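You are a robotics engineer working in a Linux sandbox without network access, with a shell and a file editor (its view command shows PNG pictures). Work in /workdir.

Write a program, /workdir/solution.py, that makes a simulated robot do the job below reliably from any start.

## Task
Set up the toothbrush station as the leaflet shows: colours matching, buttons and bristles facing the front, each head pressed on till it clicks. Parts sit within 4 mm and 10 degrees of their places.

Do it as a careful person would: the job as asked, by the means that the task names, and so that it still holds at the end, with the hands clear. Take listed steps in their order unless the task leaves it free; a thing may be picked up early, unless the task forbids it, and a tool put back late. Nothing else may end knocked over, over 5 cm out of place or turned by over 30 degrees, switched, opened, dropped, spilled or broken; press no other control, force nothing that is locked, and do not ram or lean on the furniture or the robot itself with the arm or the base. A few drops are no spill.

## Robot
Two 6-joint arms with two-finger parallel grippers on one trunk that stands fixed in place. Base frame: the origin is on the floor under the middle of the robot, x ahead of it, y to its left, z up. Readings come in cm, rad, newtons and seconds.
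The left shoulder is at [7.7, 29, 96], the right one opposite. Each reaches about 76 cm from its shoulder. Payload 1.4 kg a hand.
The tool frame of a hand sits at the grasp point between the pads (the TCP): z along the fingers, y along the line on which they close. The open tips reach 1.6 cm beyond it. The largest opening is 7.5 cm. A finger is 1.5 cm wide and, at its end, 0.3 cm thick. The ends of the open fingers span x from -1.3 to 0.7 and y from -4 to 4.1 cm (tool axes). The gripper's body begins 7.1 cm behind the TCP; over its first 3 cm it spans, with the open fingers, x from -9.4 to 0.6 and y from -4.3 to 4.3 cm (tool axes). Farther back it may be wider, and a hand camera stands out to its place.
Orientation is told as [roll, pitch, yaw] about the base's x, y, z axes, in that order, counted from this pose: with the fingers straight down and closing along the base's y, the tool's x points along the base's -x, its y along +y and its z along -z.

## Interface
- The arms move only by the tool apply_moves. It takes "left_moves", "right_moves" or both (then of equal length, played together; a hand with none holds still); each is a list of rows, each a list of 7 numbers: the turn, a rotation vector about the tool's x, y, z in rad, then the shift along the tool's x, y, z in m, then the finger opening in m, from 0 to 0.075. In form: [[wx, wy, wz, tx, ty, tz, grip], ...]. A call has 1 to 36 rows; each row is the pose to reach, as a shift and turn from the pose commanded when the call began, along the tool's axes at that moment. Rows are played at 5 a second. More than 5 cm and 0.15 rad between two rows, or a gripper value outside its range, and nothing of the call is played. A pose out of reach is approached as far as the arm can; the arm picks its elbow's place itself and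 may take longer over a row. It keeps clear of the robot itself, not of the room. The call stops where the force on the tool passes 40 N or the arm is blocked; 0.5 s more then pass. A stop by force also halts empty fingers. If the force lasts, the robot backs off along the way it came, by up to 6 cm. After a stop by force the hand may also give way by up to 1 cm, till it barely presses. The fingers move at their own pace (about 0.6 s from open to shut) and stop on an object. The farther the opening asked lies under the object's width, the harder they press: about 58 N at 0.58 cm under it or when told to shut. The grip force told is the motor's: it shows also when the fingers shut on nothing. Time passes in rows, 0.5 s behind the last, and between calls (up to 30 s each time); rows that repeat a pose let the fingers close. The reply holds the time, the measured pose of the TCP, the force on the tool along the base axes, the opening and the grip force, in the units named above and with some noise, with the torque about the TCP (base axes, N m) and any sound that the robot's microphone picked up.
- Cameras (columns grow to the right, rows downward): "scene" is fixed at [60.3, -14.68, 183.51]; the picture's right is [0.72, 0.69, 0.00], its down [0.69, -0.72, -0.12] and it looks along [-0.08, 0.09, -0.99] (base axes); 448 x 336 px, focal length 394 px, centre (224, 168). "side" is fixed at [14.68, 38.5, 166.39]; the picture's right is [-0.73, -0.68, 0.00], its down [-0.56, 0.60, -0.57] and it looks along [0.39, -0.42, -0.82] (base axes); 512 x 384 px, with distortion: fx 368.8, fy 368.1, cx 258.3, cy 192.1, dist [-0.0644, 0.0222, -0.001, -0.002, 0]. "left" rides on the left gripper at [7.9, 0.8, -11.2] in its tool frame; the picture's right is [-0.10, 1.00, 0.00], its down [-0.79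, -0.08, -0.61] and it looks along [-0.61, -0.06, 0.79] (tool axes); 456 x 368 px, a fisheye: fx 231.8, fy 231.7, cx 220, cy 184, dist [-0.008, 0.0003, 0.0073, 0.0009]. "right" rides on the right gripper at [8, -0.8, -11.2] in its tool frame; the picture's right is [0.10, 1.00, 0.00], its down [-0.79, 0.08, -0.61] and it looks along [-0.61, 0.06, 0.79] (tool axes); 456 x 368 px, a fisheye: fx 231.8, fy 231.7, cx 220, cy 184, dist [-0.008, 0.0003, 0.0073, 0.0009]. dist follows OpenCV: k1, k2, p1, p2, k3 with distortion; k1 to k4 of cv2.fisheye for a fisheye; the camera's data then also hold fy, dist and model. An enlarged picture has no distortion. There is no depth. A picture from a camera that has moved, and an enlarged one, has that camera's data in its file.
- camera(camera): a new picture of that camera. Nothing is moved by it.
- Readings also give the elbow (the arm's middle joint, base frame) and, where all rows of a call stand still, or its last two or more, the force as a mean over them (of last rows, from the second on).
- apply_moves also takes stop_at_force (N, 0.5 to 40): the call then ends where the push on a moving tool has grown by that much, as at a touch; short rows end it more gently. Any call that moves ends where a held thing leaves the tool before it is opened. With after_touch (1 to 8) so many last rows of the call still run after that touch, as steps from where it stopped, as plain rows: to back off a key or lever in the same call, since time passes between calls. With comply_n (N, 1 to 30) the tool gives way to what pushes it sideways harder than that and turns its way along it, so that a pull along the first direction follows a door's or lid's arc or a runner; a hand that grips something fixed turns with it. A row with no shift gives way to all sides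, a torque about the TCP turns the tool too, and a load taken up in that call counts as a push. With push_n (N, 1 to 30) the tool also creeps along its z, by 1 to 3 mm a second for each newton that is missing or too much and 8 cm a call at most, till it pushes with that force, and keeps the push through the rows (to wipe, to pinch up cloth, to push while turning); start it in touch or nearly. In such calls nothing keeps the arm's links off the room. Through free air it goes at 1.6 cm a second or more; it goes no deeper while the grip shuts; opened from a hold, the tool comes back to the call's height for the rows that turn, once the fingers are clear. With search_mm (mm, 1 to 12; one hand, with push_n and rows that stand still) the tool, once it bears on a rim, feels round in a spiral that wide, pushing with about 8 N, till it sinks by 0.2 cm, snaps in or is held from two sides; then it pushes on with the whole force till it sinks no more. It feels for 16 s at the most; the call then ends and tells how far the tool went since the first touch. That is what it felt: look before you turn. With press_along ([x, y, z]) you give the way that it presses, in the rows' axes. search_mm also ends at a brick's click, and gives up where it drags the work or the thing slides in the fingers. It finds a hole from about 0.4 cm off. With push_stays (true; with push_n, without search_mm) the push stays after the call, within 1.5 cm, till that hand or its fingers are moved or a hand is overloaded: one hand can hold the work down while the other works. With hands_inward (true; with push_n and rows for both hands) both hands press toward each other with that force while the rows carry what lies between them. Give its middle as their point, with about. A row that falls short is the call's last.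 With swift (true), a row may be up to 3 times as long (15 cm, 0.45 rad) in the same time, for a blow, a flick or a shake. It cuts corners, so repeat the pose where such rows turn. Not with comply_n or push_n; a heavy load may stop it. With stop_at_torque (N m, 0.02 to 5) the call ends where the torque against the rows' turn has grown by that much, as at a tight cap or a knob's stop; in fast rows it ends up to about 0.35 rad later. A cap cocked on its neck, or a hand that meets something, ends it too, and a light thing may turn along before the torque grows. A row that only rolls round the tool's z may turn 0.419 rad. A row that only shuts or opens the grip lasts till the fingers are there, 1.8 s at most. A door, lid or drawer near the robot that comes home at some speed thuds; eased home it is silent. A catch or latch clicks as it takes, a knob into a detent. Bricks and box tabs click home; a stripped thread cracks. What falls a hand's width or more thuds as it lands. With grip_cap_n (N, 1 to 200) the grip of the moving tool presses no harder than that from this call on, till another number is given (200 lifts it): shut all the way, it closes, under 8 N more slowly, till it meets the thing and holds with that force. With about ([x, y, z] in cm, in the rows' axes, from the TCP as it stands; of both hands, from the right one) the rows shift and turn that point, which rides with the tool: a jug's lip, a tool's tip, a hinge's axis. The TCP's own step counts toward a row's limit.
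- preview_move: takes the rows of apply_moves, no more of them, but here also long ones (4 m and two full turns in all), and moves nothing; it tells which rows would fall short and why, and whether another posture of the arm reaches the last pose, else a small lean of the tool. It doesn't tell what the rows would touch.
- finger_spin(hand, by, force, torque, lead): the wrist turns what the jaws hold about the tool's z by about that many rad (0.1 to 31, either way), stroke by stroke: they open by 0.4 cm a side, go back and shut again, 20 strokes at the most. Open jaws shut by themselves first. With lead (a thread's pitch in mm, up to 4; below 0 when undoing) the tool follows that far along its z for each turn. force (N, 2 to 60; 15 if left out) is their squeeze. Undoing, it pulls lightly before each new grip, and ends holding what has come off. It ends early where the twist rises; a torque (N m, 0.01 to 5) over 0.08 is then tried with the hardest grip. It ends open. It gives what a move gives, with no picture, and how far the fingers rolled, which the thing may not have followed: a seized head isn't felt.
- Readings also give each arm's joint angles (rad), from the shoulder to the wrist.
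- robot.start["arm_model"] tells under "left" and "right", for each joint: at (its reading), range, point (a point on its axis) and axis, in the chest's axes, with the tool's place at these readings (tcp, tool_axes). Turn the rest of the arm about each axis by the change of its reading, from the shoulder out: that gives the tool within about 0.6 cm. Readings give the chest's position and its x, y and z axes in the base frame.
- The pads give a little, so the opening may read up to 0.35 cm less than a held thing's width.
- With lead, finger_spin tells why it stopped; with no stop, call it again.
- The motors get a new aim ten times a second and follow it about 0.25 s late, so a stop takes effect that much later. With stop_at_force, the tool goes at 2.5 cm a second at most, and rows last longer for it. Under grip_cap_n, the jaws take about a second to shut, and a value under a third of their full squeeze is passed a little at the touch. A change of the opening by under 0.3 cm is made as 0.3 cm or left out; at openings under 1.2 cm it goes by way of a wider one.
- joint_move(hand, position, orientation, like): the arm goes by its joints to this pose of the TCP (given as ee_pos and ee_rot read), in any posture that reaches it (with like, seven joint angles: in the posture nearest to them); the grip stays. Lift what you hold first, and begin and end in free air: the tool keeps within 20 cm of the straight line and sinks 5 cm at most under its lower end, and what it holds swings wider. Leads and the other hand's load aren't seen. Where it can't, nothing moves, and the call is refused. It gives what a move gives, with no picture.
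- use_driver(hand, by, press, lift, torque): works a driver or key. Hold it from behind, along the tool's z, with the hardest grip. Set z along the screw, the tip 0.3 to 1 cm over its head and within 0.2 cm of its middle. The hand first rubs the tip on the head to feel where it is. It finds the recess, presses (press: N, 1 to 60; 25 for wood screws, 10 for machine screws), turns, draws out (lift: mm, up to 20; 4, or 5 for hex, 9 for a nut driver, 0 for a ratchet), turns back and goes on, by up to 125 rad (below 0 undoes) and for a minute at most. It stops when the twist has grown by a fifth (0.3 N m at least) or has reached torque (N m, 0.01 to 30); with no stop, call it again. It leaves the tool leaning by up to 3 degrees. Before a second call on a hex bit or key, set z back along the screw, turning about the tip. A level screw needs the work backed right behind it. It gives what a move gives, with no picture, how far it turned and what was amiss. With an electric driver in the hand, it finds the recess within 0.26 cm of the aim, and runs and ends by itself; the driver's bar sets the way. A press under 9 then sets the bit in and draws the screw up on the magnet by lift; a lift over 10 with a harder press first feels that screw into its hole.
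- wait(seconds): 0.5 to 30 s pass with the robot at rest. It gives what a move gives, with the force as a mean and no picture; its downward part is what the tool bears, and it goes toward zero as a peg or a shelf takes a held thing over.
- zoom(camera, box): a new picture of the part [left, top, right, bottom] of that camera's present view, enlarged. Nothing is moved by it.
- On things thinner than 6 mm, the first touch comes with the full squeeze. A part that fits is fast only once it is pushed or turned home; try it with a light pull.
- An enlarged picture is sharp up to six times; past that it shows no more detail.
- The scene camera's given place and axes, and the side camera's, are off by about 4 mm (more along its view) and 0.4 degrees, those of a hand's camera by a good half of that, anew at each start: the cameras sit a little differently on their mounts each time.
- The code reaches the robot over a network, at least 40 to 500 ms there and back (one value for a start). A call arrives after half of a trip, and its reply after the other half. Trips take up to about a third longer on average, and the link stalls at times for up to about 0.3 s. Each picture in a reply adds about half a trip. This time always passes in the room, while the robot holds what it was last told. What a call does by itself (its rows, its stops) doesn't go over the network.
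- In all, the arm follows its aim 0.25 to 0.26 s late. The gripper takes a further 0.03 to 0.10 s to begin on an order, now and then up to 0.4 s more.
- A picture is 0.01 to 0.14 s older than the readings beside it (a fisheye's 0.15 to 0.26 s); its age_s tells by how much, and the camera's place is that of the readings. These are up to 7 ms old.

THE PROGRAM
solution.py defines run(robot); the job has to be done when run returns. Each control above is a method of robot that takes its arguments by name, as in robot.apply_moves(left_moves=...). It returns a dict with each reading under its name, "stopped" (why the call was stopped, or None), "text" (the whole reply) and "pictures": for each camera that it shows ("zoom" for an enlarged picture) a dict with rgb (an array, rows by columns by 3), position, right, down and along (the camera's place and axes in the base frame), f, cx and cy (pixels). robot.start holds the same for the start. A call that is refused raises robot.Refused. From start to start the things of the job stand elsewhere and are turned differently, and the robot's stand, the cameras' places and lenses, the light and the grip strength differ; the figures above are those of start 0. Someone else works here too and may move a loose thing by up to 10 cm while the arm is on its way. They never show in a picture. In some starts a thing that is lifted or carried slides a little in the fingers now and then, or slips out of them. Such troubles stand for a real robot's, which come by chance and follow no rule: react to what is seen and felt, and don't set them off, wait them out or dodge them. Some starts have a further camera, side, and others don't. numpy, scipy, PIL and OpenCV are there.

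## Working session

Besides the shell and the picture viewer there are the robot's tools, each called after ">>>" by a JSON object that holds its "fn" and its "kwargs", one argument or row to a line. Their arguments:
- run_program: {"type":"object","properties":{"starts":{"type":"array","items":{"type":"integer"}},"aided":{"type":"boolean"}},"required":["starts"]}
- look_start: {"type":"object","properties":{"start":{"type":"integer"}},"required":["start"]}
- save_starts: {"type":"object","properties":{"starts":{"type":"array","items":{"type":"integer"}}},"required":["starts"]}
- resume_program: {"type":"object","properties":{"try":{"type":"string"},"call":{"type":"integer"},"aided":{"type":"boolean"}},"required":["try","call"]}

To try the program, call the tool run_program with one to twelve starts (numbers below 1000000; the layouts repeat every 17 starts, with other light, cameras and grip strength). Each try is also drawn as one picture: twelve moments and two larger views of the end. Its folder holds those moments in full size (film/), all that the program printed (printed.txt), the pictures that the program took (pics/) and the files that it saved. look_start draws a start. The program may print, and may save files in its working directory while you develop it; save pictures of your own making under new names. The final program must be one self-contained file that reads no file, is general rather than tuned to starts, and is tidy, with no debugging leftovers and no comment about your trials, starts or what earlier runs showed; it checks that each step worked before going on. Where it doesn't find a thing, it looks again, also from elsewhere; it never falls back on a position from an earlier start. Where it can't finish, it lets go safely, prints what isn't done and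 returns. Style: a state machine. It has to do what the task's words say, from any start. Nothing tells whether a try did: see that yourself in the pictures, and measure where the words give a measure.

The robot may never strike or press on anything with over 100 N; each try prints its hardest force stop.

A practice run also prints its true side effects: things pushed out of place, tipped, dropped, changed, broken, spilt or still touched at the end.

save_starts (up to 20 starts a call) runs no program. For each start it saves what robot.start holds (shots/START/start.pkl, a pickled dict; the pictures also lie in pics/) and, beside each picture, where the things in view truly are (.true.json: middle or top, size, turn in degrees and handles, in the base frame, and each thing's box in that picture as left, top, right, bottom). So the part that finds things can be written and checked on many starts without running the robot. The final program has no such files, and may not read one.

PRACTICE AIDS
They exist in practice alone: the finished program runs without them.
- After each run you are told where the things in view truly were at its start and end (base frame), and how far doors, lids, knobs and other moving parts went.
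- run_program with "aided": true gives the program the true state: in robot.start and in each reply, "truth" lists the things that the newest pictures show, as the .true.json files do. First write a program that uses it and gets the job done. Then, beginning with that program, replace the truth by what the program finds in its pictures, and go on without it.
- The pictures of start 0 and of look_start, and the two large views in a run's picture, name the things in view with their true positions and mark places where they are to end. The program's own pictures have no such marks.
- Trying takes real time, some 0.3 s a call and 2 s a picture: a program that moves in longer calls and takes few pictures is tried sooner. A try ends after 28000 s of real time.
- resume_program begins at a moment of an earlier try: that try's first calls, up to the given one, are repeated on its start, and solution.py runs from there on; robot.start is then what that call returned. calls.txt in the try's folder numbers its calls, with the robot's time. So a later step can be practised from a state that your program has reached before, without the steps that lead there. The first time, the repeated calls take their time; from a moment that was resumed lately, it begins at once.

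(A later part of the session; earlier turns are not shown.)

```bash
cd /workdir && cat src/p5_world.py
```

```text
# --------------------------------------------------------------------- world

SAFE_LEAD = 25


class Body:
    """A rigid thing, placed relative to a parent: the table, a hand or another thing."""

    def __init__(self, name, kind, shape, colour=None):
        self.name, self.kind, self.shape, self.colour = name, kind, shape, colour
        self.middle = LENGTH.get(kind, 0) / 2 * EZ
        self.parent, self.local, self.sure = None, Pose(), False
        self.marks, self.lead = marks_of(kind, colour), 0.0
        self.solids = [part for part in shape if part.solid]
        self.skin = np.vstack([np.zeros((0, 3))] + [part.skin() for part in self.solids])

    def bounds(self, pose):
        corners = pose.out(np.vstack([part.corners for part in self.solids]))
        return corners.min(0), corners.max(0)

    def flip(self):
        return Pose(2 * self.middle, turn(np.pi * EX))

    def lookalikes(self):
        """Changes of its pose that leave its outline much the same."""
        spins = [Pose(R=yawed(a)) for a in (range(0, 360, 45) if self.kind in FACED else [0])]
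        either_way = self.loose and not self.sure and self.kind in FACED + ("beaker",)
        return spins + [self.flip() @ spin for spin in spins if either_way]

    @property
    def loose(self):
        return self.parent == "table"

    def nudge(self, twist):
        about = Pose(self.middle)
        self.local = (self.local @ about).nudged(twist) @ about.inverse()


def spread(shift, degrees, axes=np.eye(3)):
    """A pose's covariance from its standard deviations along the given axes."""
    root = lever(np.zeros(3), np.zeros(3), axes) * np.r_[np.ones(3) * shift,
                                                         np.ones(3) * np.radians(degrees)]
    return root @ root.T


class World:
    """One Kalman filter over both arms' errors and the poses of all things."""

    def __init__(self, arms):
        self.arms, self.bodies, self.slots = arms, {}, {}
        self.cov = np.zeros((0, 0))
        self.rng = np.random.default_rng(0)
        for side in arms:
            self.reset(side, np.diag(ARM_SPREAD ** 2))

    def reset(self, name, cov):
        if name not in self.slots:
            self.slots[name] = slice(len(self.cov), len(self.cov) + len(cov))
            self.cov = np.pad(self.cov, (0, len(cov)))
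        slot = self.slots[name]
        self.cov[slot] = self.cov[:, slot] = 0
        self.cov[slot, slot] = cov

    def loosen(self, name, cov):
        self.cov[self.slots[name], self.slots[name]] += cov

    def put(self, body, parent, local, cov):
        body.parent, body.local = parent, local
        self.bodies[body.name] = body
        self.reset(body.name, cov)

    def hand_over(self, name, parent):
        """Ties a thing to another parent, where it is and with all that is known about it."""
        body, point = self.bodies[name], self.middle(name)
        A = lever(point, point, self.pose(parent).R).T @ (self.rates(name, point) - self.rates(parent, point))
        body.parent, body.local = parent, self.pose(parent).inverse() @ self.pose(name)
        slot, shared = self.slots[name], A @ self.cov
        self.cov[slot], self.cov[:, slot] = shared, shared.T
        self.cov[slot, slot] = shared @ A.T

    def forget(self, name):
        for child in [body for body in self.bodies.values() if body.parent == name]:
            self.forget(child.name)
        self.bodies.pop(name, None)

    def arm_moved(self, arm, moved):
        keep = np.ones(len(ARM_SPREAD))
        keep[PLAY] = np.exp(-np.maximum(abs(moved) - 0.001, 0) / 0.004)
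        keep[REST] = np.exp(-(norm(moved) / 1.0) ** 1.5)
        slot = self.slots[arm.side]
        arm.errors *= keep
        self.cov[slot] *= keep[:, None]
        self.cov[:, slot] *= keep
        self.cov[slot, slot] += np.diag((1 - keep ** 2) * ARM_SPREAD ** 2)

    def pose(self, name):
        if name is None:
            return Pose()
        if name in self.arms:
            return self.arms[name].hand()
        return self.pose(self.bodies[name].parent) @ self.bodies[name].local

    def middle(self, name):
        return self.pose(name).out(self.bodies[name].middle)

    def eye(self, arm):
        return arm.hand() @ arm.eye_in_hand()

    def carried(self, name):
        return name in self.arms or (name is not None and self.carried(self.bodies[name].parent))

    def parts(self):
        return [body for body in self.bodies.values() if body.kind in LENGTH]

    def rates(self, name, point):
        """How a thing's twist about a point changes with the state."""
        if name in self.arms:
            found = np.zeros((6, len(self.cov)))
            found[:, self.slots[name]] = lever(self.pose(name).p, point) @ self.arms[name].hand_rates()
            return found
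        if name is None:
            return np.zeros((6, len(self.cov)))
        parent = self.bodies[name].parent
        found = self.rates(parent, point)
        found[:, self.slots[name]] += lever(self.middle(name), point, self.pose(parent).R)
        return found

    def seen_rates(self, name, arm):
        """How a thing's twist about its middle, as a hand's camera sees it, changes with the state."""
        point = self.middle(name)
        found = self.rates(name, point) - self.rates(arm.side, point)
        found[:, self.slots[arm.side]][:, MOUNT] -= lever(self.eye(arm).p, point, arm.hand().R)
        return found

    def doubt(self, name, other, point):
        """The largest standard deviation (cm) of a point of one thing relative to another."""
        A = (self.rates(name, point) - self.rates(other, point))[:3]
        return float(np.sqrt(np.linalg.eigvalsh(A @ self.cov @ A.T)[-1]))

    def turn_doubt(self, name):
        """The standard deviations (degrees) of a thing's turn about its own axes."""
        A = self.pose(name).R.T @ self.rates(name, self.middle(name))[3:]
        return np.degrees(np.sqrt(np.diag(A @ self.cov @ A.T)))

    def apply(self, step):
        for side, arm in self.arms.items():
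            arm.errors += step[self.slots[side]]
        for name, body in self.bodies.items():
            body.nudge(step[self.slots[name]])

    def update(self, model, information, pull, floor=0.0):
        """An iterated Kalman step. model() gives the offset from the measurement and its rates;
        the measurement's cost is offset.information.offset / 2 - pull.offset."""
        total = np.zeros(len(self.cov))
        for _ in range(4):
            offset, A = model()
            PA = self.cov @ A.T
            blend = np.linalg.inv(np.eye(len(A)) + information @ (A @ PA + floor))
            step = PA @ blend @ (pull - information @ (offset - A @ total)) - total
            self.apply(step)
            total += step
            if abs(A @ step).max() < 0.02:
                break
        self.cov -= PA @ blend @ information @ PA.T
        self.cov = (self.cov + self.cov.T) / 2

    def visible_edges(self, picture, body, pose):
        """The edges of a thing at this pose that nothing known hides, and how many it has in all."""
        eye = picture.eye.p
        own_eye = pose.into(eye)
        step = np.clip(6 * norm(own_eye - body.middle) / picture.f, 0.12, 1.0)
        parts = []
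        for part in body.shape:
            edges = part.edges(own_eye, step)
            for other in body.shape if part.solid else ():
                if other.solid and len(edges):
                    edges = edges[~other.hides(edges.place, own_eye, -0.04)]
            parts.append(edges)
        edges = Edges.join(parts).placed(pose)
        whole = len(edges)
        edges = edges[picture.shows(edges.place)]
        arms = [] if body.kind == "fingers" else None
        return edges[~self.hidden(edges.place, eye, [body.name], arms)], whole

    def marking(self, picture, body, pose):
        """How many more of a thing's marks look right than wrong with the thing at this pose."""
        eye, marks = picture.eye.p, body.marks
        weight = dot(marks.outward, unit(pose.into(eye) - marks.place))
        marks, weight = marks[weight > 0.3], weight[weight > 0.3]
        if not len(marks):
            return 0.0
        points = pose.out(marks.place)
        weight *= picture.shows(points) & ~self.hidden(points, eye, [body.name])
        for part in body.solids:
            weight *= ~part.hides(marks.place, pose.into(eye), -0.04)
        pixels = picture.project(points)[:, None]
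        return sum((2 * picture.sample(picture.match(look), pixels)[:, 0] - 1) @ (weight * (marks.colour == look))
                   for look in set(marks.colour))

    def hidden(self, points, eye, but, arms=None):
        """Which points lie behind an arm or a known thing, as the eye sees them."""
        hidden = np.zeros(len(points), bool)
        if not len(points):
            return hidden
        for arm in self.arms.values() if arms is None else arms:
            hidden |= arm.hides(points, eye)
        way = unit(points - eye)
        for other in self.bodies.values():
            if other.name not in but and other.kind != "leaflet":
                pose = self.pose(other.name)
                for part in other.solids:
                    if norm(square_to(pose.out(part.centre) - eye, way)).min() < part.size + 0.1:
                        hidden |= part.hides(pose.into(points), pose.into(eye), 0.1)
        return hidden

    def search(self, picture, edges, middle, prior):
        """The twist, within the prior, that best lays the edges over their colours."""
        edges = edges[self.rng.permutation(len(edges))[:120]]
        at, normal, _ = picture.across(edges)
        J = np.stack([(picture.project(edges.place + 1e-3 * (e[:3] + cross(e[3:], edges.place - middle)))
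                       - at) / 1e-3 for e in np.eye(6)], 2)
        root = np.linalg.cholesky(prior + 1e-12 * np.eye(6))
        J = np.float32(J @ root)
        mean, shape = np.zeros(6), 1.3 * np.eye(6)
        radius = norm(at - at.mean(0)).mean()
        for _ in range(7):
            scatter = np.sqrt(((np.einsum("nd,ndk->nk", normal, J) @ shape) ** 2).sum(1).mean())
            if scatter < 1.2:
                break
            blur = np.clip(0.25 * scatter, 1.0, max(0.2 * radius, 2.0))
            tried = mean + self.rng.normal(size=(900, 6)) @ shape.T
            where = at + (np.float32(tried) @ J.reshape(-1, 6).T).reshape(len(tried), -1, 2)
            score = 0.5 * ramp(picture.edge_distance(where, normal), 2 * blur + 0.5, 0).sum(1)
            score -= 0.002 * len(edges) * (tried ** 2).sum(1)
            for colour in set(edges.colour) - {"any"}:
                image, k = cv2.GaussianBlur(picture.match(colour), (0, 0), blur), edges.colour == colour
                gap = (blur + 1) * normal[k]
                score += (picture.sample(image, where[:, k] - gap)
                          - picture.sample(image, where[:, k] + gap)).sum(1)
            best = tried[np.argsort(-score)[:30]]
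            mean = best[:10].mean(0)
            shape = np.linalg.cholesky(1.4 * np.cov(best.T) + 1e-6 * np.eye(6))
        return root @ mean

    def match(self, picture, body, pose, prior):
        """Fits a thing's edges to a picture, beginning at a pose with a prior covariance."""
        about = Pose(body.middle)
        first = now = pose @ about
        edges, whole = self.visible_edges(picture, body, pose)
        if len(edges) < 12:
            return Match()
        variances, axes = np.linalg.eigh(prior[3:, 3:])
        shrink = np.eye(6)
        shrink[3:, 3:] = axes * np.minimum(1, 0.4 / np.sqrt(variances)) @ axes.T
        prior = shrink @ prior @ shrink.T
        now = now.nudged(self.search(picture, edges, now.p, prior))
        stiffness = np.zeros((7, 7))
        stiffness[:6, :6], stiffness[6, 6] = np.linalg.inv(prior + 1e-12 * np.eye(6)), 1 / 0.3 ** 2
        for reach in (6, 4, 3, 2):
            edges, whole = self.visible_edges(picture, body, now @ about.inverse())
            if len(edges) < 12:
                return Match()
            offset, sharp, fits, blended, rate = picture.find_edges(edges, reach)
            J = np.c_[rate, cross(edges.place - now.p, rate), np.ones(len(rate))]
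            noise = np.hypot(0.5, 0.02 * norm(rate))
            drift, x = np.r_[first.to(now), 0], np.zeros(7)
            for gate in (3 * reach, 1.5 * reach, reach, 0.7 * reach):
                miss = offset - J @ x
                weight = np.maximum(1 - (miss / (gate * np.maximum(noise, 1))) ** 2, 0) ** 2
                weight *= sharp * (0.2 + 0.8 * fits)
                JW = J.T * weight / noise ** 2 * min(1, 60 / len(edges))
                x = np.linalg.solve(JW @ J + stiffness, JW @ offset - stiffness @ drift)
            now = now.nudged(x[:6])
        information, pull = JW @ J, JW @ (offset - J[:, :6] @ x[:6])
        grow = information[:6, 6] / (information[6, 6] + stiffness[6, 6])
        good = (sharp * fits > 0.3) & (abs(offset - J @ x) < 2 * noise)
        drift = first.to(now)
        return Match(now, information[:6, :6] - np.outer(grow, information[6, :6]), pull[:6] - grow * pull[6],
                     edges, good, blended, whole, np.sqrt(drift @ stiffness[:6, :6] @ drift),
                     self.marking(picture, body, now @ about.inverse()))

    def floor(self, arm, name):
        """The covariance that is left when a thing has been seen well."""
        way = self.middle(name) - self.eye(arm).p
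        floor = spread(0.008 + 0.0003 * norm(way), 0.3 if self.bodies[name].kind in LENGTH else 0.06)
        floor[:3, :3] += (0.008 if self.bodies[name].kind == "ring" else 0.002) ** 2 * np.outer(way, way)
        return floor

    def measure(self, picture, arm, name, jump=None):
        """Refines a known thing from a picture; the match tells whether it was there. If it fits
        badly, it is also sought as far off as jump, a covariance in its parent's axes, allows."""
        body, pose, picture.eye = self.bodies[name], self.pose(name), self.eye(arm)
        A = self.seen_rates(name, arm)
        prior = A @ self.cov @ A.T + self.floor(arm, name)
        found, vague = self.match(picture, body, pose, prior), self.vague(body)
        if jump is None and vague and body.kind in LENGTH:
            return found
        if jump is not None and (found.quality < 0.85 or vague):
            axes = lever(pose.p, pose.p, self.pose(body.parent).R)
            changes = [Pose(), Pose()] + (body.lookalikes() if vague else [Pose()])
            matches = [found] + [self.match(picture, body, pose @ change, prior + axes @ jump @ axes.T)
                                 for change in changes[1:]]
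            best = self.choose(body, matches, 1 if vague else 4 + 0.25 * found.count)
            if best:
                only_spun = body.sure and found.quality >= 0.85 and norm(
                    found.middle.p - matches[best].middle.p) < 0.3
                found, body.local = matches[best], body.local @ changes[best]
                self.loosen(name, spread(0.03, [0.3, 0.3, 12], body.local.R) if only_spun else jump)
        if found.ok:
            self.absorb(picture, arm, name, found)
        return found

    def vague(self, body):
        """Whether a thing's place or the way that it faces is still in doubt."""
        if not body.sure or (body.kind in FACED and self.turn_doubt(body.name)[2] > 15):
            body.lead = 0.0
        return not body.sure or (body.kind in FACED and body.lead < SAFE_LEAD)

    def choose(self, body, matches, margin):
        """The index of the match to go by: the first, unless another is better by the margin. The
        lead that a facing has over its rivals adds up from picture to picture."""
        def alike(a, b):
            return norm(turn_of(a.R.T @ b.R)) < 0.7
        pose = self.pose(body.name)
        scores = {k: match.merit + body.lead * alike(match.middle, pose) for k, match in enumerate(matches) if match.ok}
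        best = max(scores, key=lambda k: scores[k] - margin * (k > 0), default=0)
        if best not in scores or (best and matches[best].merit < matches[0].merit + margin):
            return 0
        if len(matches) > 3:
            body.lead = scores[best] - max([score for k, score in scores.items()
                                            if not alike(matches[k].middle, matches[best].middle)], default=0)
        return best

    def absorb(self, picture, arm, name, found):
        seen, about = picture.eye.inverse() @ found.middle, Pose(self.bodies[name].middle)

        def model():
            return (self.eye(arm) @ seen).to(self.pose(name) @ about), self.seen_rates(name, arm)
        self.update(model, found.information, found.pull, self.floor(arm, name))
        picture.eye = self.eye(arm)


class Match:
    """How a thing's edges fitted a picture. Edges that blend with their background are excused."""

    def __init__(self, middle=None, information=None, pull=None, edges=(), good=(), blended=(),
                 whole=1, surprise=0.0, marking=0.0):
        self.middle, self.information, self.pull = middle, information, pull
        fitted, self.count = int(np.sum(good)), int(np.sum(np.logical_or(good, np.logical_not(blended))))
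        self.quality, self.merit = fitted / max(self.count, 1), 2 * fitted - self.count + 2 * marking
        self.ok = fitted >= 12 and self.quality >= 0.58 and surprise < 7
        self.clear = self.ok and fitted >= max(24, 0.55 * len(edges)) and self.quality >= 0.68
        self.absent = self.count >= max(25, 0.3 * whole) and self.quality < 0.35
```

```bash
cd /workdir && cat dev.py x5.py build.py lg.sh replay.py pl1.py; grep -n "" runs/027_start59/log.txt | cut -c1-200 | grep -n -i -B25 -A12 "force" | tail -80
```

```text
import pickle,time,traceback
np.set_printoptions(precision=2,suppress=True,linewidth=250)
LOG=open('log.txt','w'); STATE={'call':0,'pic':0,'truth':None,'t0':time.time(),'data':None,'M':{}}
def say(*a): print(*a,file=LOG,flush=True)
def short(n):
    w=n.split(); return w[0]+'-'+w[3][0] if len(w)>3 else w[0][0]+'H' if len(w)==2 else n
class Tap:
    def __init__(s,r): s.r=r; s.start=r.start; s.Refused=r.Refused
    def __getattr__(s,k):
        def f(**kw):
            r=getattr(s.r,k)(**kw); STATE['call']+=1; STATE['reply']=r
            if 'truth' in r and r.get('pictures'): STATE['truth']=r['truth']
            if k=='zoom': STATE['data']=r['pictures']['zoom']
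            if k in('apply_moves','wait'):
                h='left' if 'left_moves' in kw else 'right'; rows=kw.get(h+'_moves',[[0]*7])
                extra={a:b for a,b in r.items() if not a.startswith(('left_','right_','chest','stopped in')) and 'allow a turn' not in a and a not in('t','text','pictures','stopped','truth')}
                say('  #%d t%.0f %s n%d d%.2f g%.2f'%(STATE['call'],r['t'],h[0],len(rows),100*norm(np.array(rows[-1][3:6])),100*rows[-1][6]),{a:b for a,b in kw.items() if 'moves' not in a} or '',np.array(r[h+'_ee_pos']),'F',np.array(r[h+'_force']),'op',r[h+'_opening'],r[h+'_grasp_force'],('STOP '+r['stopped'][:75]) if r['stopped'] else '',extra or '',('TEXT '+r['text'][-200:].replace('\n',' | ')) if 'click' in r['text'] or 'thud' in r['text'] else '')
            return r
        return f
def snapshot(W):
    return dict(arms={h:(a.q.copy(),a.errors.copy(),a.opening) for h,a in W.arms.items()},cov=W.cov.astype(np.float32),slots=dict(W.slots),bodies=[(b.name,b.kind,b.colour,b.parent,b.local.p.copy(),b.local.R.copy(),b.sure) for b in W.bodies.values()])
_mi=Match.__init__
def _m_init(s,middle=None,information=None,pull=None,edges=(),good=(),blended=(),whole=1,surprise=0.0,marking=0.0):
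    _mi(s,middle,information,pull,edges,good,blended,whole,surprise,marking); s.marking=marking; k=np.logical_or(good,np.logical_not(blended))
    s.edges,s.good,s.surprise=(edges[k],good[k],surprise) if len(edges) else ((),(),0)
Match.__init__=_m_init
TN={'handle':'toothbrush handle','ring':'name ring','head':'brush head','timer':'sand timer','beaker':'rinsing beaker'}
def versus(W,n):
    T=STATE['truth']; b=W.bodies.get(n)
    if not T or b is None or b.kind not in TN: return ''
    T=T['things'] if isinstance(T,dict) else T
    for t in T:
        if t['name']=='toothbrush station': STATE['st']=np.array(t['centre'])+(0,0,1.5)
    c=[t for t in T if t['name']==TN[b.kind]]
    if 'st' not in STATE or not c: return ''
    m=W.pose('station').into(W.middle(n))+STATE['st']; t=min(c,key=lambda t:norm(np.array(t['centre'])-m)); P=W.pose('station').inverse()@W.pose(n)
    return 'T%s yaw %.0f/%.0f tilt %.0f/%.0f'%(np.round(10*(m-t['centre'])).astype(int),heading(P.R[:,0]),wrapped(t['yaw']+90),angle_between(P.axis,EZ),t['tilt'])
_wm=World.measure
def _measure(self,picture,arm,name,*a,**k):
    e=self.eye(arm); m=_wm(self,picture,arm,name,*a,**k); name=='fingers' and say('fingers',arm.side,'%.2f/%.1f/%d'%(m.quality,m.surprise,len(m.edges)),(arm.eye_in_hand()@arm.mount.inverse()).p); e2=picture.eye; picture.eye=e
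    if len(m.edges): m.px=picture.project(m.edges.place)
    picture.eye=e2; STATE['M'][name]=m; return m
World.measure=_measure
_look=Rig.look
def _l(self,arm,points):
    p=_look(self,arm,points); STATE['pic']+=1; p.number=STATE['pic']
    d={k:v for k,v in STATE['data'].items() if k!='rgb'}
    pickle.dump((arm.side,STATE['call'],d,snapshot(self.world),STATE['truth']),open('s%03d.pkl'%p.number,'wb')); cv2.imwrite('s%03d.png'%p.number,STATE['data']['rgb'][:,:,::-1])
    return p
Rig.look=_l
_rm=Rig.measure
def _m(self,arm,p,names,*a,**k):
    W=self.world; before=arm.hand(); mid={n:W.middle(n)-W.pose('station').p for n in names if n in W.bodies and 'station' in W.bodies}
    STATE['M']=M={}; out=_rm(self,arm,p,names,*a,**k); d=before.to(arm.hand())
    say('v%03d #%d'%(p.number,STATE['call']),arm.side[0],'f%d'%p.f,'hand %.2f %.2f'%(norm(d[:3]),np.degrees(norm(d[3:]))),' '.join('%s%s:%.2f/%.0f/%d'%('*'*(n in names),short(n),m.quality,m.surprise,len(m.edges)) for n,m in M.items() if len(m.edges) or n in names),' '.join('%s d%s %s'%(short(n),np.round(10*(W.middle(n)-W.pose('station').p-c),1),versus(W,n)) for n,c in mid.items() if n in W.bodies and n not in('station','board')))
    im=cv2.resize(np.uint8(np.clip(p.rgb[:,:,::-1]*255,0,255)),None,fx=1.5,fy=1.5,interpolation=cv2.INTER_CUBIC)
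    for m in M.values():
        for u,g in zip(getattr(m,'px',()),m.good):
            cv2.circle(im,tuple(np.round(((u+.5)*1.5-.5)*16).astype(int)),16,((0,255,0) if m.ok else (255,255,0)) if g else (0,0,255),-1,cv2.LINE_AA,4)
    cv2.imwrite('v%03d.jpg'%p.number,im); return out
Rig.measure=_m
_send=Rig.send; FORCES=[]
def _s(self,arm,rows,**how):
    cmd=arm.solve(arm.chain(arm.told)[0]@rows[-1]); _send(self,arm,rows,**how); r=STATE['reply']; h=arm.side
    FORCES.append((STATE['call'],h,cmd,arm.q.copy(),r[h+'_force'],r.get(h+'_mean force'),r[h+'_torque'],r['stopped'])); return r
Rig.send=_s
def _wrap(name):
    f=getattr(Task,name)
    def g(self):
        say('== %s'%name.upper(),'#%d'%STATE['call'],short(self.job.name) if self.job and name not in('choose','plan','finish') else '','cpu%.0f real%.0f'%(time.process_time(),time.time()-STATE['t0'])) if name!='choose' else 0
        try: r=f(self)
        except Setback as e: say('!!!! SETBACK',e); raise
        W=self.world; j=self.job
        if name=='plan' and r is State.FETCH:
            G=self.grasp; say('   plan',short(j.name),self.arm.side,'h%.1f p%.0f y%.0f'%(G.p[2],np.degrees(np.arctan2(norm(G.axis[:2]),-G.axis[2])),heading(G.R[:,1])-90),self.stopover and (self.stopover.p,self.stopover.axis))
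        if name in('survey','search'):
            for b in W.parts():
                if name=='survey' or b is j.part: say('   ',short(b.name),b.sure,W.middle(b.name),W.pose(b.name).axis,W.pose(b.name).R[:,0])
        if name=='survey':
            for n in('table','station','board','leaflet'):
                if n in W.bodies: say('   ',n,W.pose(n).p,heading(W.pose(n).R[:,1])-90)
        if name in('align','insert','press','release') and j.name in W.bodies: say('   misfit',np.array(self.misfit(j)),10*self.offset(j.part,self.goal(j)),'doubt %.2f'%(10*W.doubt(j.name,j.base,W.pose(j.name).p)),self.sounds,j.part.sure)
        if name=='fetch': say('   held',(j.part.local.inverse()).p,'planned',self.grasp.p,np.degrees(self.grasp.to(j.part.local.inverse())[3:]))
        if name=='review':
            say('   ',short(j.name),self.done(j),j.name in W.bodies and (np.array(self.misfit(j)),self.yaws(j)))
        return r
    setattr(Task,name,g)
for _st in State:
    if _st is not State.END: _wrap(_st.name.lower())
_nudge=Worker.nudge
def _n(self,arm,hand,**how):
    r=_nudge(self,arm,hand,**how); b=self.planner.load(arm)
    if b: say('      off',10*(self.world.pose(b.name).p-(hand@b.local).p),'rot',np.degrees(hand.to(arm.hand())[3:]))
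    return r
Worker.nudge=_n
_run=run
def run(robot):
    pickle.dump(dict(robot.start),open('start.pkl','wb'))
    try: _run(Tap(robot))
    except Exception: say(traceback.format_exc()); raise
    finally: pickle.dump(FORCES,open('forces.pkl','wb')); say('real',time.time()-STATE['t0'],'cpu',time.process_time())
MOST_SETBACKS=14
import sys,glob
files=sorted(glob.glob('/workdir/src/p*.py'))+sys.argv[1:]
open('/workdir/solution.py','w').write(''.join(open(f).read().rstrip('\n')+'\n\n' for f in files).rstrip('\n')+'\n')
#!/bin/bash
# lg.sh folder : short log
grep -v "^  #\|^      off" $1/log.txt | sed -E 's/ [a-zA-Z-]+:[0-9.]+\/[0-9]+\/[0-9]+//g' | cut -c1-${2:-190}
from lib import *
SHAPES=dict(PART_SHAPES,station=station_shape,board=lambda c:board_shape(),table=lambda c:[],leaflet=lambda c:leaflet_shape())
STARTS={}
def folder(run):
    a=str(run).split(':'); return glob.glob('/workdir/runs/%03d_start%s'%(int(a[0]),a[1] if len(a)>1 else '*'))[0]
def load(run,n):
    d=folder(run)
    if d not in STARTS: STARTS[d]=pickle.load(open(d+'/start.pkl','rb'))
    side,call,data,snap,truth=pickle.load(open(d+'/s%03d.pkl'%n,'rb'))
    data['rgb']=cv2.imread(d+'/s%03d.png'%n)[:,:,::-1].copy()
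    arms={h:Arm(STARTS[d],h) for h in('left','right')}; W=World(arms)
    for h,(q,e,o) in snap['arms'].items(): arms[h].q,arms[h].errors,arms[h].opening=q,e,o; arms[h].grip=o
    c=snap['cov'].astype(float); W.cov=(c+c.T)/2; W.slots=snap['slots']
    for name,kind,colour,parent,p,R,sure in snap['bodies']:
        b=Body(name,kind,SHAPES[kind](colour),colour); b.parent,b.local=parent,Pose(p,R); b.sure=sure; W.bodies[name]=b
    return W,arms[side],data,truth
class Fake:
    class Refused(Exception): pass
    def __init__(s,start): s.start=start
def task_of(run,n):
    W,arm,data,_=load(run,n); d=folder(run)
    T=Task(Fake(STARTS[d])); T.world=W; T.arms=W.arms; T.planner=Planner(W)
    p=Picture(data,arm.gains); p.eye=W.eye(arm); return T,arm,p
from seq import *
def state(run,n):
    T,arm,p=task_of(run,n); W=T.world; T.planner.widen(W.pose('station').out([(0,-50,0),(0,50,0)]))
    T.steps=leaflet_steps(W.bodies['station'].colour); T.jobs=sum(T.steps,[])
    for j in T.jobs:
        if j.name in W.bodies: j.part=W.bodies[j.name]
    x,y=np.meshgrid(np.arange(-14.5,15,1.5),np.arange(-49,51,1.5)); on=(abs(x)<10)&(abs(y)<39)
    T.spots=np.dstack([x,y,np.where(on,0,-1.2)]).reshape(-1,3)
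    return T
if __name__=='__main__':
    n=max(int(x) for x in re.findall(r'^v(\d+)',open('runs/022_start2/log.txt').read().split('== PLAN #476')[0],re.M))
    T=state('22:2',n); W=T.world; P=T.planner
    j=T.steps[2][0]; arm,g,st=P.transfer(j.part,T.goal(j),j.turn_cost,T.free_spots(),j.clear+HOVER)
    other=P.other(arm); other.q=P.parking(other)
    q=arm.joints_for(W.pose(j.name)@g@Pose(-BACK_OFF*EZ)); print(arm.side,arm.q,q,P.room(arm,np.array([arm.q,q]),3.6,passing=True),P.room(arm,np.array([arm.q,q]),3.6))
    h,J=arm.frames(q[None]); L,r=arm.link_balls(J); print(L[0,6:10],ROBOT_BODY[1].distance(L[0])-r)
    print(P.route(arm,q,3.6))
    th,tr=other.balls(); b=arm.gripper_balls(3.6); c=np.vstack([L[0],h.out(b[:,:3])[0]]); print((norm(c[:,None]-th)-np.r_[r,b[:,3]][:,None]-tr).min(), other.hand().p)
1065-1065:  #678 t1340 l n20 d40.50 g3.80  [ 53.22  11.05 103.3 ] F [-2.4  0.1 -1.3] op 3.8 0.1  {'stops so far': '1, the hardest at 44 N'} 
1066-1066:== ALIGN #678 head-y cpu167 real1209
--
1114-1114:  #704 t1376 r n2 d0.51 g0.00  [57.11 -1.18 93.02] F [0.3 0.7 0.9] op 1.28 52.9  {'stops so far': '1, the hardest at 44 N'} 
1115-1115:      off [-0.34  0.08 -1.27] rot [-0.04 -0.01  0.01]
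1116-1116:   misfit [ 0.03 -0.09  0.04] [-0.34  0.08 -0.94] doubt 0.75 snap True
1117-1117:== RELEASE #704 head-y cpu169 real1245
1118-1118:  #705 t1377 r n2 d0.13 g0.00  [57.26 -1.1  93.06] F [0.6 1.3 3.2] op 1.28 53.7  {'stops so far': '1, the hardest at 44 N'} 
1119-1119:      off [1.67 0.9  0.42] rot [ 0.19 -0.48  0.08]
1120-1120:  #706 t1379 r n2 d0.00 g2.64 {'grip_cap_n': 200} [57.42 -1.01 93.15] F [-1.1 -1.3 -0.2] op 2.6 0.1  {'stops so far': '1, the hardest at 44 N'} 
1121-1121:  #707 t1381 r n7 d4.72 g2.64  [54.5  -1.72 96.27] F [2.7 1.  0.7] op 2.6 0.0  {'stops so far': '1, the hardest at 44 N'} 
1122-1122:  #708 t1383 r n1 d0.00 g0.00 {'seconds': 0.7} [54.48 -1.72 96.27] F [2.9 1.9 0.7] op 2.6 0.1  {'stops so far': '1, the hardest at 44 N'} 
1123-1123:v149 #709 r f835 hand 0.17 0.18 *yH:0.00/0/0 *head-y:0.83/2/174 head-p:0.93/3/44 ring-y:1.00/0/21 head-y d[ 0.1 -0.2  0.2] T[2 0 0] yaw 3/5 tilt 0/1 yH d[ 0. -0. -0.] T[ 0 -1  0] yaw 1/0 tilt 0/0
1124-1124:v150 #710 l f1215 hand 0.06 0.14 *yH:0.00/0/0 *head-y:0.93/2/121 beaker:0.96/2/48 head-t:0.97/1/38 head-p:0.89/2/163 ring-y:1.00/1/11 head-y d[-0.5 -0.2  0.3] T[2 0 0] yaw 3/5 tilt 1/1 yH d[-0.2 
1125-1125:   misfit [0.02 0.05 0.5 ] [-0.17  0.13  0.46] doubt 0.31 snap True
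1126-1126:== REVIEW #710 yH cpu170 real1252
1127-1127:  #711 t1390 l n20 d40.69 g3.80  [ 28.81  43.09 104.99] F [0.9 0.8 0.6] op 3.8 0.0  {'stops so far': '1, the hardest at 44 N'} 
1128-1128:  #712 t1392 r n4 d3.15 g2.64  [52.2  -2.54 93.42] F [1.1 1.2 0.3] op 2.6 0.0  {'stops so far': '1, the hardest at 44 N'} 
1129-1129:  #713 t1393 r n1 d0.00 g0.00 {'seconds': 0.7} [52.23 -2.51 93.45] F [2.1 0.6 0.7] op 2.6 0.1  {'stops so far': '1, the hardest at 44 N'} 
1130-1130:v151 #714 r f428 hand 0.16 0.17 station:0.99/2/117 board:1.00/2/20 *yH:0.69/1/134 tH:0.87/2/77 pH:0.91/3/86 ring-t:1.00/0/7 head-t:1.00/2/25 head-y:1.00/0/22 ring-y:1.00/1/9 yH d[ 0.3 -0.   0.2] 
1131-1131:    yH True (array([0.09, 0.01, 0.46]), array([1.76, 3.57]))
1132-1132:== PLAN #714  cpu171 real1256
1133-1133:   plan timer right h6.1 p50 y60 None
1134-1134:== FETCH #714 timer cpu173 real1259
1135-1135:  #715 t1402 r n18 d27.98 g4.40  [ 43.25 -26.29  83.15] F [ 0.7  0.4 -0.3] op 4.4 0.0  {'stops so far': '1, the hardest at 44 N'} 
1136-1136:  #716 t1403 r n1 d0.00 g0.00 {'seconds': 0.7} [ 43.22 -26.31  83.17] F [ 1.1  1.1 -0.6] op 4.4 0.0  {'stops so far': '1, the hardest at 44 N'} 
1137-1137:v152 #717 r f613 hand 0.13 0.12 board:0.93/1/27 *timer:0.86/2/63 timer d[-0.  -0.1  0. ] T[0 0 0] yaw -126/109 tilt 0/0
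1138-1138:  #718 t1406 r n4 d1.39 g4.40  [ 43.46 -26.81  82.17] F [-0.3  0.1  0.2] op 4.4 0.1  {'stops so far': '1, the hardest at 44 N'} 
1139:1139:  #719 t1409 r n6 d3.48 g4.40 {'stop_at_force': 18} [ 44.44 -29.23  79.98] F [-0.3  0.5  0.9] op 4.4 0.0  {'stops so far': '1, the hardest at 44 N'} 
1140-1140:  #720 t1410 r n1 d0.00 g0.00 {'seconds': 0.7} [ 44.46 -29.25  79.96] F [0.1 0.2 0.5] op 4.4 0.2  {'stops so far': '1, the hardest at 44 N'} 
1141-1141:v153 #721 r f504 hand 0.08 0.10 board:1.00/2/23 *timer:0.61/2/64 timer d[-0.  -0.1 -0. ] T[0 0 0] yaw -126/109 tilt 0/0
1142-1142:  #722 t1413 r n2 d0.50 g4.40  [ 44.21 -29.32  79.78] F [-0.1 -0.7  0. ] op 4.4 0.1  {'stops so far': '1, the hardest at 44 N'} 
1143-1143:  #723 t1414 r n2 d0.16 g4.40  [ 44.17 -29.26  79.77] F [-1.4 -1.   1.2] op 4.4 0.1  {'stops so far': '1, the hardest at 44 N'} 
1144-1144:  #724 t1415 r n2 d0.63 g4.40  [ 44.52 -29.08  79.79] F [-1.6  0.6  0.2] op 4.4 0.0  {'stops so far': '1, the hardest at 44 N'} 
1145-1145:  #725 t1418 r n2 d0.00 g0.00 {'grip_cap_n': 20} [ 44.83 -29.08  79.83] F [-1.1 -0.8  1.8] op 2.0 15.4  {'stops so far': '1, the hardest at 44 N'} 
1146-1146:  #726 t1421 r n7 d3.47 g0.00  [ 44.89 -29.05  83.09] F [ 1.   0.8 -0.1] op 2.0 15.9  {'stops so far': '1, the hardest at 44 N'} 
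1147-1147:  #727 t1422 r n1 d0.00 g0.00 {'seconds': 0.7} [ 44.88 -29.06  83.13] F [ 2.   0.5 -1.4] op 2.0 15.9  {'stops so far': '1, the hardest at 44 N'} 
1148-1148:v154 #728 r f553 hand 0.03 0.08 board:0.95/1/19 *timer:0.50/1/46 timer d[-0.3 -0.1 -0.1] T[-1  0  1] yaw -126/109 tilt 1/1
1149-1149:   held [-0.04 -0.06  6.13] planned [-0.08 -0.13  6.13] [ 0.13 -0.06 -0.04]
1150-1150:== CARRY #728 timer cpu173 real1269
1151-1151:  #729 t1430 r n30 d26.60 g0.00  [56.68 -5.56 85.52] F [ 0.6 -0.1  1.3] op 2.0 16.1  {'stops so far': '1, the hardest at 44 N'} 
--
1208-1208:      off [ 0.45 -1.01 -0.52] rot [-0.01  0.1  -0.16]
1209-1209:  #763 t1481 r n2 d0.29 g0.00  [57.41 -5.72 82.99] F [0.8 0.4 0.4] op 2.0 16.0  {'stops so far': '1, the hardest at 44 N'} 
1210-1210:      off [-0.36  0.22 -1.58] rot [ 0.04 -0.15  0.02]
1211-1211:  #764 t1482 r n2 d0.70 g0.00  [57.4  -5.83 82.8 ] F [ 0.4 -0.5  0.6] op 2.0 15.5  {'stops so far': '1, the hardest at 44 N'} 
1212-1212:      off [-0.55 -0.97 -0.46] rot [-0.04 -0.06 -0.11]
1213-1213:  #765 t1484 r n2 d0.26 g0.00  [57.35 -5.67 82.61] F [-2.1 -0.9  1. ] op 2.0 15.9  {'stops so far': '1, the hardest at 44 N'} 
1214-1214:      off [-1.14  0.61 -0.36] rot [-0.05  0.03  0.09]
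1215-1215:   misfit [ 0.13 -0.14  0.06] [-1.14  0.61 -1.36] doubt 0.70  True
1216-1216:== RELEASE #765 timer cpu177 real1305
1217-1217:  #766 t1485 r n2 d0.14 g0.00  [57.34 -5.57 82.61] F [ 0.8 -0.6  4.5] op 2.0 15.5  {'stops so far': '1, the hardest at 44 N'} 
1218-1218:      off [ 0.13  1.24 -0.01] rot [ 0.2  -0.21  0.2 ]
1219-1219:  #767 t1487 r n2 d0.00 g3.40 {'grip_cap_n': 200} [57.23 -5.64 82.5 ] F [-2.9 -0.8  0.3] op 3.44 0.1  {'stops so far': '1, the hardest at 44 N'} 
1220-1220:  #768 t1489 r n7 d4.69 g3.40  [55.78 -8.61 85.34] F [ 2.   0.8 -1. ] op 3.44 0.1  {'stops so far': '1, the hardest at 44 N'} 
1221-1221:  #769 t1491 r n1 d0.00 g0.00 {'seconds': 0.7} [55.77 -8.61 85.34] F [ 2.   0.5 -1.2] op 3.44 0.1  {'stops so far': '1, the hardest at 44 N'} 
1222-1222:v161 #770 r f734 hand 0.08 0.14 *station:1.00/2/123 board:1.00/1/24 *timer:0.94/1/36 yH:0.85/1/13 timer d[ 0.1 -0.1  0.3] T[-1 -2  0] yaw 0/-125 tilt 0/0
1223-1223:v162 #771 l f1127 hand 0.03 0.03 *station:1.00/1/85 board:1.00/1/25 *timer:0.90/1/41 yH:0.87/1/186 timer d[0.3 0.5 0. ] T[-1 -2  0] yaw 0/-125 tilt 0/0
1224-1224:   misfit [0.06 0.03 0.04] [0.43 0.34 0.31] doubt 0.53  True
1225-1225:== PLAN #771  cpu177 real1310
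1226-1226:   plan beaker right h5.8 p55 y50 None
1227-1227:== FETCH #771 beaker cpu178 real1311
1228-1228:  #772 t1498 l n18 d49.09 g3.80  [ 28.69  43.05 105.18] F [1.  0.8 1.3] op 3.8 0.1  {'stops so far': '1, the hardest at 44 N'} 
1229-1229:  #773 t1504 r n22 d24.91 g7.50  [ 64.38 -31.63  83.72] F [0.1 0.3 1.5] op 7.52 0.0  {'stops so far': '1, the hardest at 44 N'} 
1230-1230:  #774 t1505 r n1 d0.00 g0.00 {'seconds': 0.7} [ 64.41 -31.64  83.72] F [ 1.  -0.4  0.8] op 7.52 0.2  {'stops so far': '1, the hardest at 44 N'} 
1231-1231:v163 #775 r f524 hand 0.15 0.13 board:1.00/1/14 *beaker:0.90/2/143 beaker d[-0. -0.  0.] T[ 1 -1 -1] yaw -103/95 tilt 1/0
1232-1232:  #776 t1508 r n4 d1.49 g7.50  [ 64.03 -32.55  82.79] F [-3.1 -0.5  0.9] op 7.52 0.0  {'stops so far': '1, the hardest at 44 N'} 
1233:1233:  #777 t1511 r n6 d3.58 g7.50 {'stop_at_force': 18} [ 65.89 -34.88  80.89] F [-3.9  0.   1.2] op 7.52 0.0  {'stops so far': '1, the hardest at 44 N'} 
1234-1234:  #778 t1512 r n1 d0.00 g0.00 {'seconds': 0.7} [ 65.9  -34.88  80.89] F [-2.4 -0.3  1.2] op 7.52 0.1  {'stops so far': '1, the hardest at 44 N'} 
1235-1235:v164 #779 r f419 hand 0.04 0.04 *beaker:0.90/1/153 beaker d[0. 0. 0.] T[ 1 -1 -1] yaw -104/95 tilt 1/0
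1236-1236:  #780 t1515 r n2 d0.51 g7.50  [ 65.83 -34.77  80.77] F [ 0.9 -0.7 -0.1] op 7.52 0.1  {'stops so far': '1, the hardest at 44 N'} 
1237-1237:  #781 t1516 r n2 d0.60 g7.50  [ 65.88 -34.64  80.98] F [0.9 0.1 0.1] op 7.52 0.0  {'stops so far': '1, the hardest at 44 N'} 
1238-1238:  #782 t1518 r n2 d0.47 g7.50  [ 65.95 -34.8   81.  ] F [ 0.9 -0.2 -0.6] op 7.52 0.1  {'stops so far': '1, the hardest at 44 N'} 
1239-1239:  #783 t1521 r n2 d0.00 g0.00 {'grip_cap_n': 20} [ 66.11 -34.67  81.09] F [-1.  -0.5  0.3] op 5.32 16.2  {'stops so far': '1, the hardest at 44 N'} 
1240-1240:  #784 t1523 r n7 d3.15 g0.00  [ 66.02 -34.56  83.84] F [ 1.3  0.7 -1.6] op 5.32 16.5  {'stops so far': '1, the hardest at 44 N'} 
1241-1241:  #785 t1525 r n1 d0.00 g0.00 {'seconds': 0.7} [ 66.02 -34.61  83.95] F [ 1.   0.2 -1.2] op 5.32 16.7  {'stops so far': '1, the hardest at 44 N'} 
1242-1242:v165 #786 r f454 hand 0.02 0.05 *beaker:0.75/2/122 beaker d[-0.3 -0.   0.6] T[1 1 1] yaw -106/95 tilt 0/1
1243-1243:   held [0.07 0.12 5.92] planned [0.  0.  5.8] [-0.39  0.56  3.17]
1244-1244:== CARRY #786 beaker cpu179 real1323
1245-1245:  #787 t1531 r n21 d25.33 g0.00  [ 56.98 -11.16  85.82] F [-0.6  0.1  0.3] op 5.32 15.6  {'stops so far': '1, the hardest at 44 N'} 
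```

```bash
cd /workdir && n=$(grep -n "STOP" runs/027_start59/log.txt | head -1 | cut -d: -f1); sed -n "$((n-34)),$((n+12))p" runs/027_start59/log.txt | cut -c1-260
```

```text
  #378 t747 r n2 d0.27 g0.00  [57.12  9.   91.3 ] F [-1.9 -1.7  0.8] op 2.0 13.6   
      off [-0.69  0.58 -0.22] rot [-0.14  0.2   0.09]
  #379 t748 r n2 d0.15 g0.00  [57.2   8.91 91.31] F [-2.8 -2.2  0.3] op 2.0 13.8   
      off [ 0.11 -0.32  1.68] rot [-0.11  0.21  0.02]
   misfit [0.03 0.07 0.24] [ 0.11 -0.32  0.68] doubt 0.77  True
== RELEASE #379 ring-t cpu109 real765
  #380 t750 r n2 d0.17 g0.00  [57.21  8.92 91.36] F [-1.8 -0.3 -0.1] op 2.0 13.2   
      off [0.1  0.11 0.5 ] rot [-0.  0.  0.]
  #381 t751 r n2 d0.00 g3.29 {'grip_cap_n': 200} [57.17  8.86 91.28] F [1.7 2.  0.2] op 3.32 0.1   
  #382 t754 r n7 d4.62 g3.29  [53.95  6.98 93.57] F [ 2.   2.4 -0.6] op 3.32 0.1   
  #383 t755 r n1 d0.00 g0.00 {'seconds': 0.7} [53.95  6.98 93.58] F [2.2 2.2 0. ] op 3.32 0.0   
v081 #384 r f1097 hand 0.23 0.22 *tH:0.98/3/98 *ring-t:0.82/1/34 pH:1.00/1/25 ring-t d[ 0.1  0.5 -0.3] T[0 0 0] yaw 10/36 tilt 0/0 tH d[0.  0.6 0. ] T[0 0 1] yaw 1/1 tilt 0/0
v082 #385 l f1127 hand 0.02 0.05 *tH:0.93/1/84 *ring-t:1.00/2/38 pH:0.95/1/88 yH:0.88/1/16 ring-t d[0.1 0.1 0.1] T[0 0 0] yaw 10/36 tilt 0/0 tH d[-0.1  0.  -0. ] T[0 0 1] yaw 1/1 tilt 0/0
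   misfit [ 0.02 -0.01  0.18] [ 0.13 -0.09 -0.11] doubt 0.21  True
== REVIEW #385 tH cpu110 real773
  #386 t763 r n22 d57.25 g3.29  [ 28.54 -42.93 105.18] F [ 1.3 -1.   1.2] op 3.32 0.0   
  #387 t765 l n7 d13.26 g3.80  [52.58  9.   94.28] F [ 1.7 -1.4  0.2] op 3.8 0.0   
  #388 t767 r n1 d0.00 g0.00 {'seconds': 0.7} [ 28.5  -42.89 105.17] F [ 1.  -0.9  1.1] op 3.32 0.1   
v083 #389 l f408 hand 0.16 0.15 station:0.99/2/97 board:1.00/1/17 *tH:0.84/2/153 pH:0.97/2/116 yH:0.92/1/106 ring-t:0.87/1/15 tH d[ 0.1 -0.3  0. ] T[0 0 1] yaw 1/1 tilt 0/0
    tH True (array([0.08, 0.03, 0.13]), array([0.54]))
== PLAN #389  cpu111 real781
   plan ring-y right h1.5 p45 y40 None
== FETCH #389 ring-y cpu112 real782
  #390 t774 l n16 d43.08 g3.80  [ 28.42  43.03 104.97] F [1.3 0.7 0.7] op 3.8 0.1   
  #391 t778 r n16 d43.32 g4.29  [ 54.13 -18.57  80.53] F [ 0.2 -0.6  0.4] op 4.32 0.0   
  #392 t779 r n1 d0.00 g0.00 {'seconds': 0.7} [ 54.21 -18.55  80.59] F [-0.4 -0.7  0.3] op 4.32 0.1   
v084 #393 r f1509 hand 0.17 0.12 board:1.00/0/15 *ring-y:0.93/2/61 ring-p:0.93/1/58 ring-y d[-0.  -0.1 -0. ] T[1 0 0] yaw -55/2 tilt 2/2
  #394 t782 r n4 d1.04 g4.29  [ 55.04 -18.93  79.87] F [-2.2 -0.3  0.5] op 4.32 0.0   
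  #395 t785 r n6 d3.45 g4.29 {'stop_at_force': 18} [ 57.42 -19.56  77.45] F [-1.1 -0.6  0.9] op 4.32 0.1   
  #396 t786 r n1 d0.00 g0.00 {'seconds': 0.7} [ 57.43 -19.56  77.46] F [-1.7 -0.3  0. ] op 4.32 0.0   
v085 #397 r f1273 hand 0.12 0.08 *ring-y:0.68/2/44 ring-p:0.77/1/52 ring-y d[ 0. -0. -0.] T[1 0 0] yaw -55/2 tilt 1/2
  #398 t789 r n2 d0.59 g4.29  [ 57.37 -19.64  77.37] F [-3.2 -0.5  1. ] op 4.32 0.0   
  #399 t790 r n2 d0.10 g4.29  [ 57.39 -19.49  77.43] F [-2.2 -0.7  0.5] op 4.32 0.0   
  #400 t793 r n2 d0.00 g0.00 {'grip_cap_n': 12} [ 57.41 -19.48  77.41] F [ 1.5 -0.1  0.2] op 2.0 13.8   
  #401 t796 r n7 d3.57 g0.00  [ 57.48 -19.49  80.53] F [ 2.3  0.6 -1.5] op 0.96 0.2 STOP stopped in row 7 (right hand): the held thing left the tool; the commanded   
!!!! SETBACK stopped in row 7 (right hand): the held thing left the tool; the commanded pose is now the measured one
== RECOVER #401 ring-y cpu113 real796
  #402 t798 l n4 d0.00 g3.80  [ 28.37  42.97 104.96] F [ 0.8  0.7 -0.2] op 3.8 0.0   
  #403 t799 r n4 d0.00 g0.00  [ 57.47 -19.47  80.48] F [ 0.9  0.2 -0.2] op 0.0 35.0   
  #404 t802 r n9 d4.62 g0.00  [ 54.31 -18.58  83.49] F [ 0.9  0.3 -1.4] op 0.0 35.4   
  #405 t804 r n2 d0.00 g2.00 {'grip_cap_n': 200} [ 54.16 -18.62  83.42] F [ 1.4 -0.1 -1.8] op 2.0 0.1   
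== SEARCH #405 ring-y cpu113 real799
  #406 t808 r n15 d41.37 g2.00  [ 28.38 -42.94 104.99] F [-0.6  0.1 -1.2] op 2.0 0.1   
  #407 t813 l n20 d53.01 g3.80  [49.26 -4.89 97.11] F [-1.8  1.4 -0.1] op 3.8 0.3   
  #408 t814 r n1 d0.00 g0.00 {'seconds': 0.7} [ 28.28 -42.81 105.07] F [ 0.8  0.8 -0.5] op 2.0 0.0   
v086 #409 l f212 hand 0.05 0.35 *station:1.00/1/56 board:0.97/1/32 beaker:0.93/1/28 pH:0.95/1/85 yH:0.75/1/76 timer:0.88/1/16 ring-p:0.67/1/12 head-t:0.81/1/26 head-p:0.61/1/36 head-y:0.89/1/27 
v087 #410 l f593 hand 0.03 0.09 *station:0.99/2/70 board:0.99/1/67 beaker:1.00/2/30 timer:0.87/2/23 ring-p:0.94/2/16 head-t:0.93/1/46 head-p:0.96/1/56 head-y:0.86/2/44 
```

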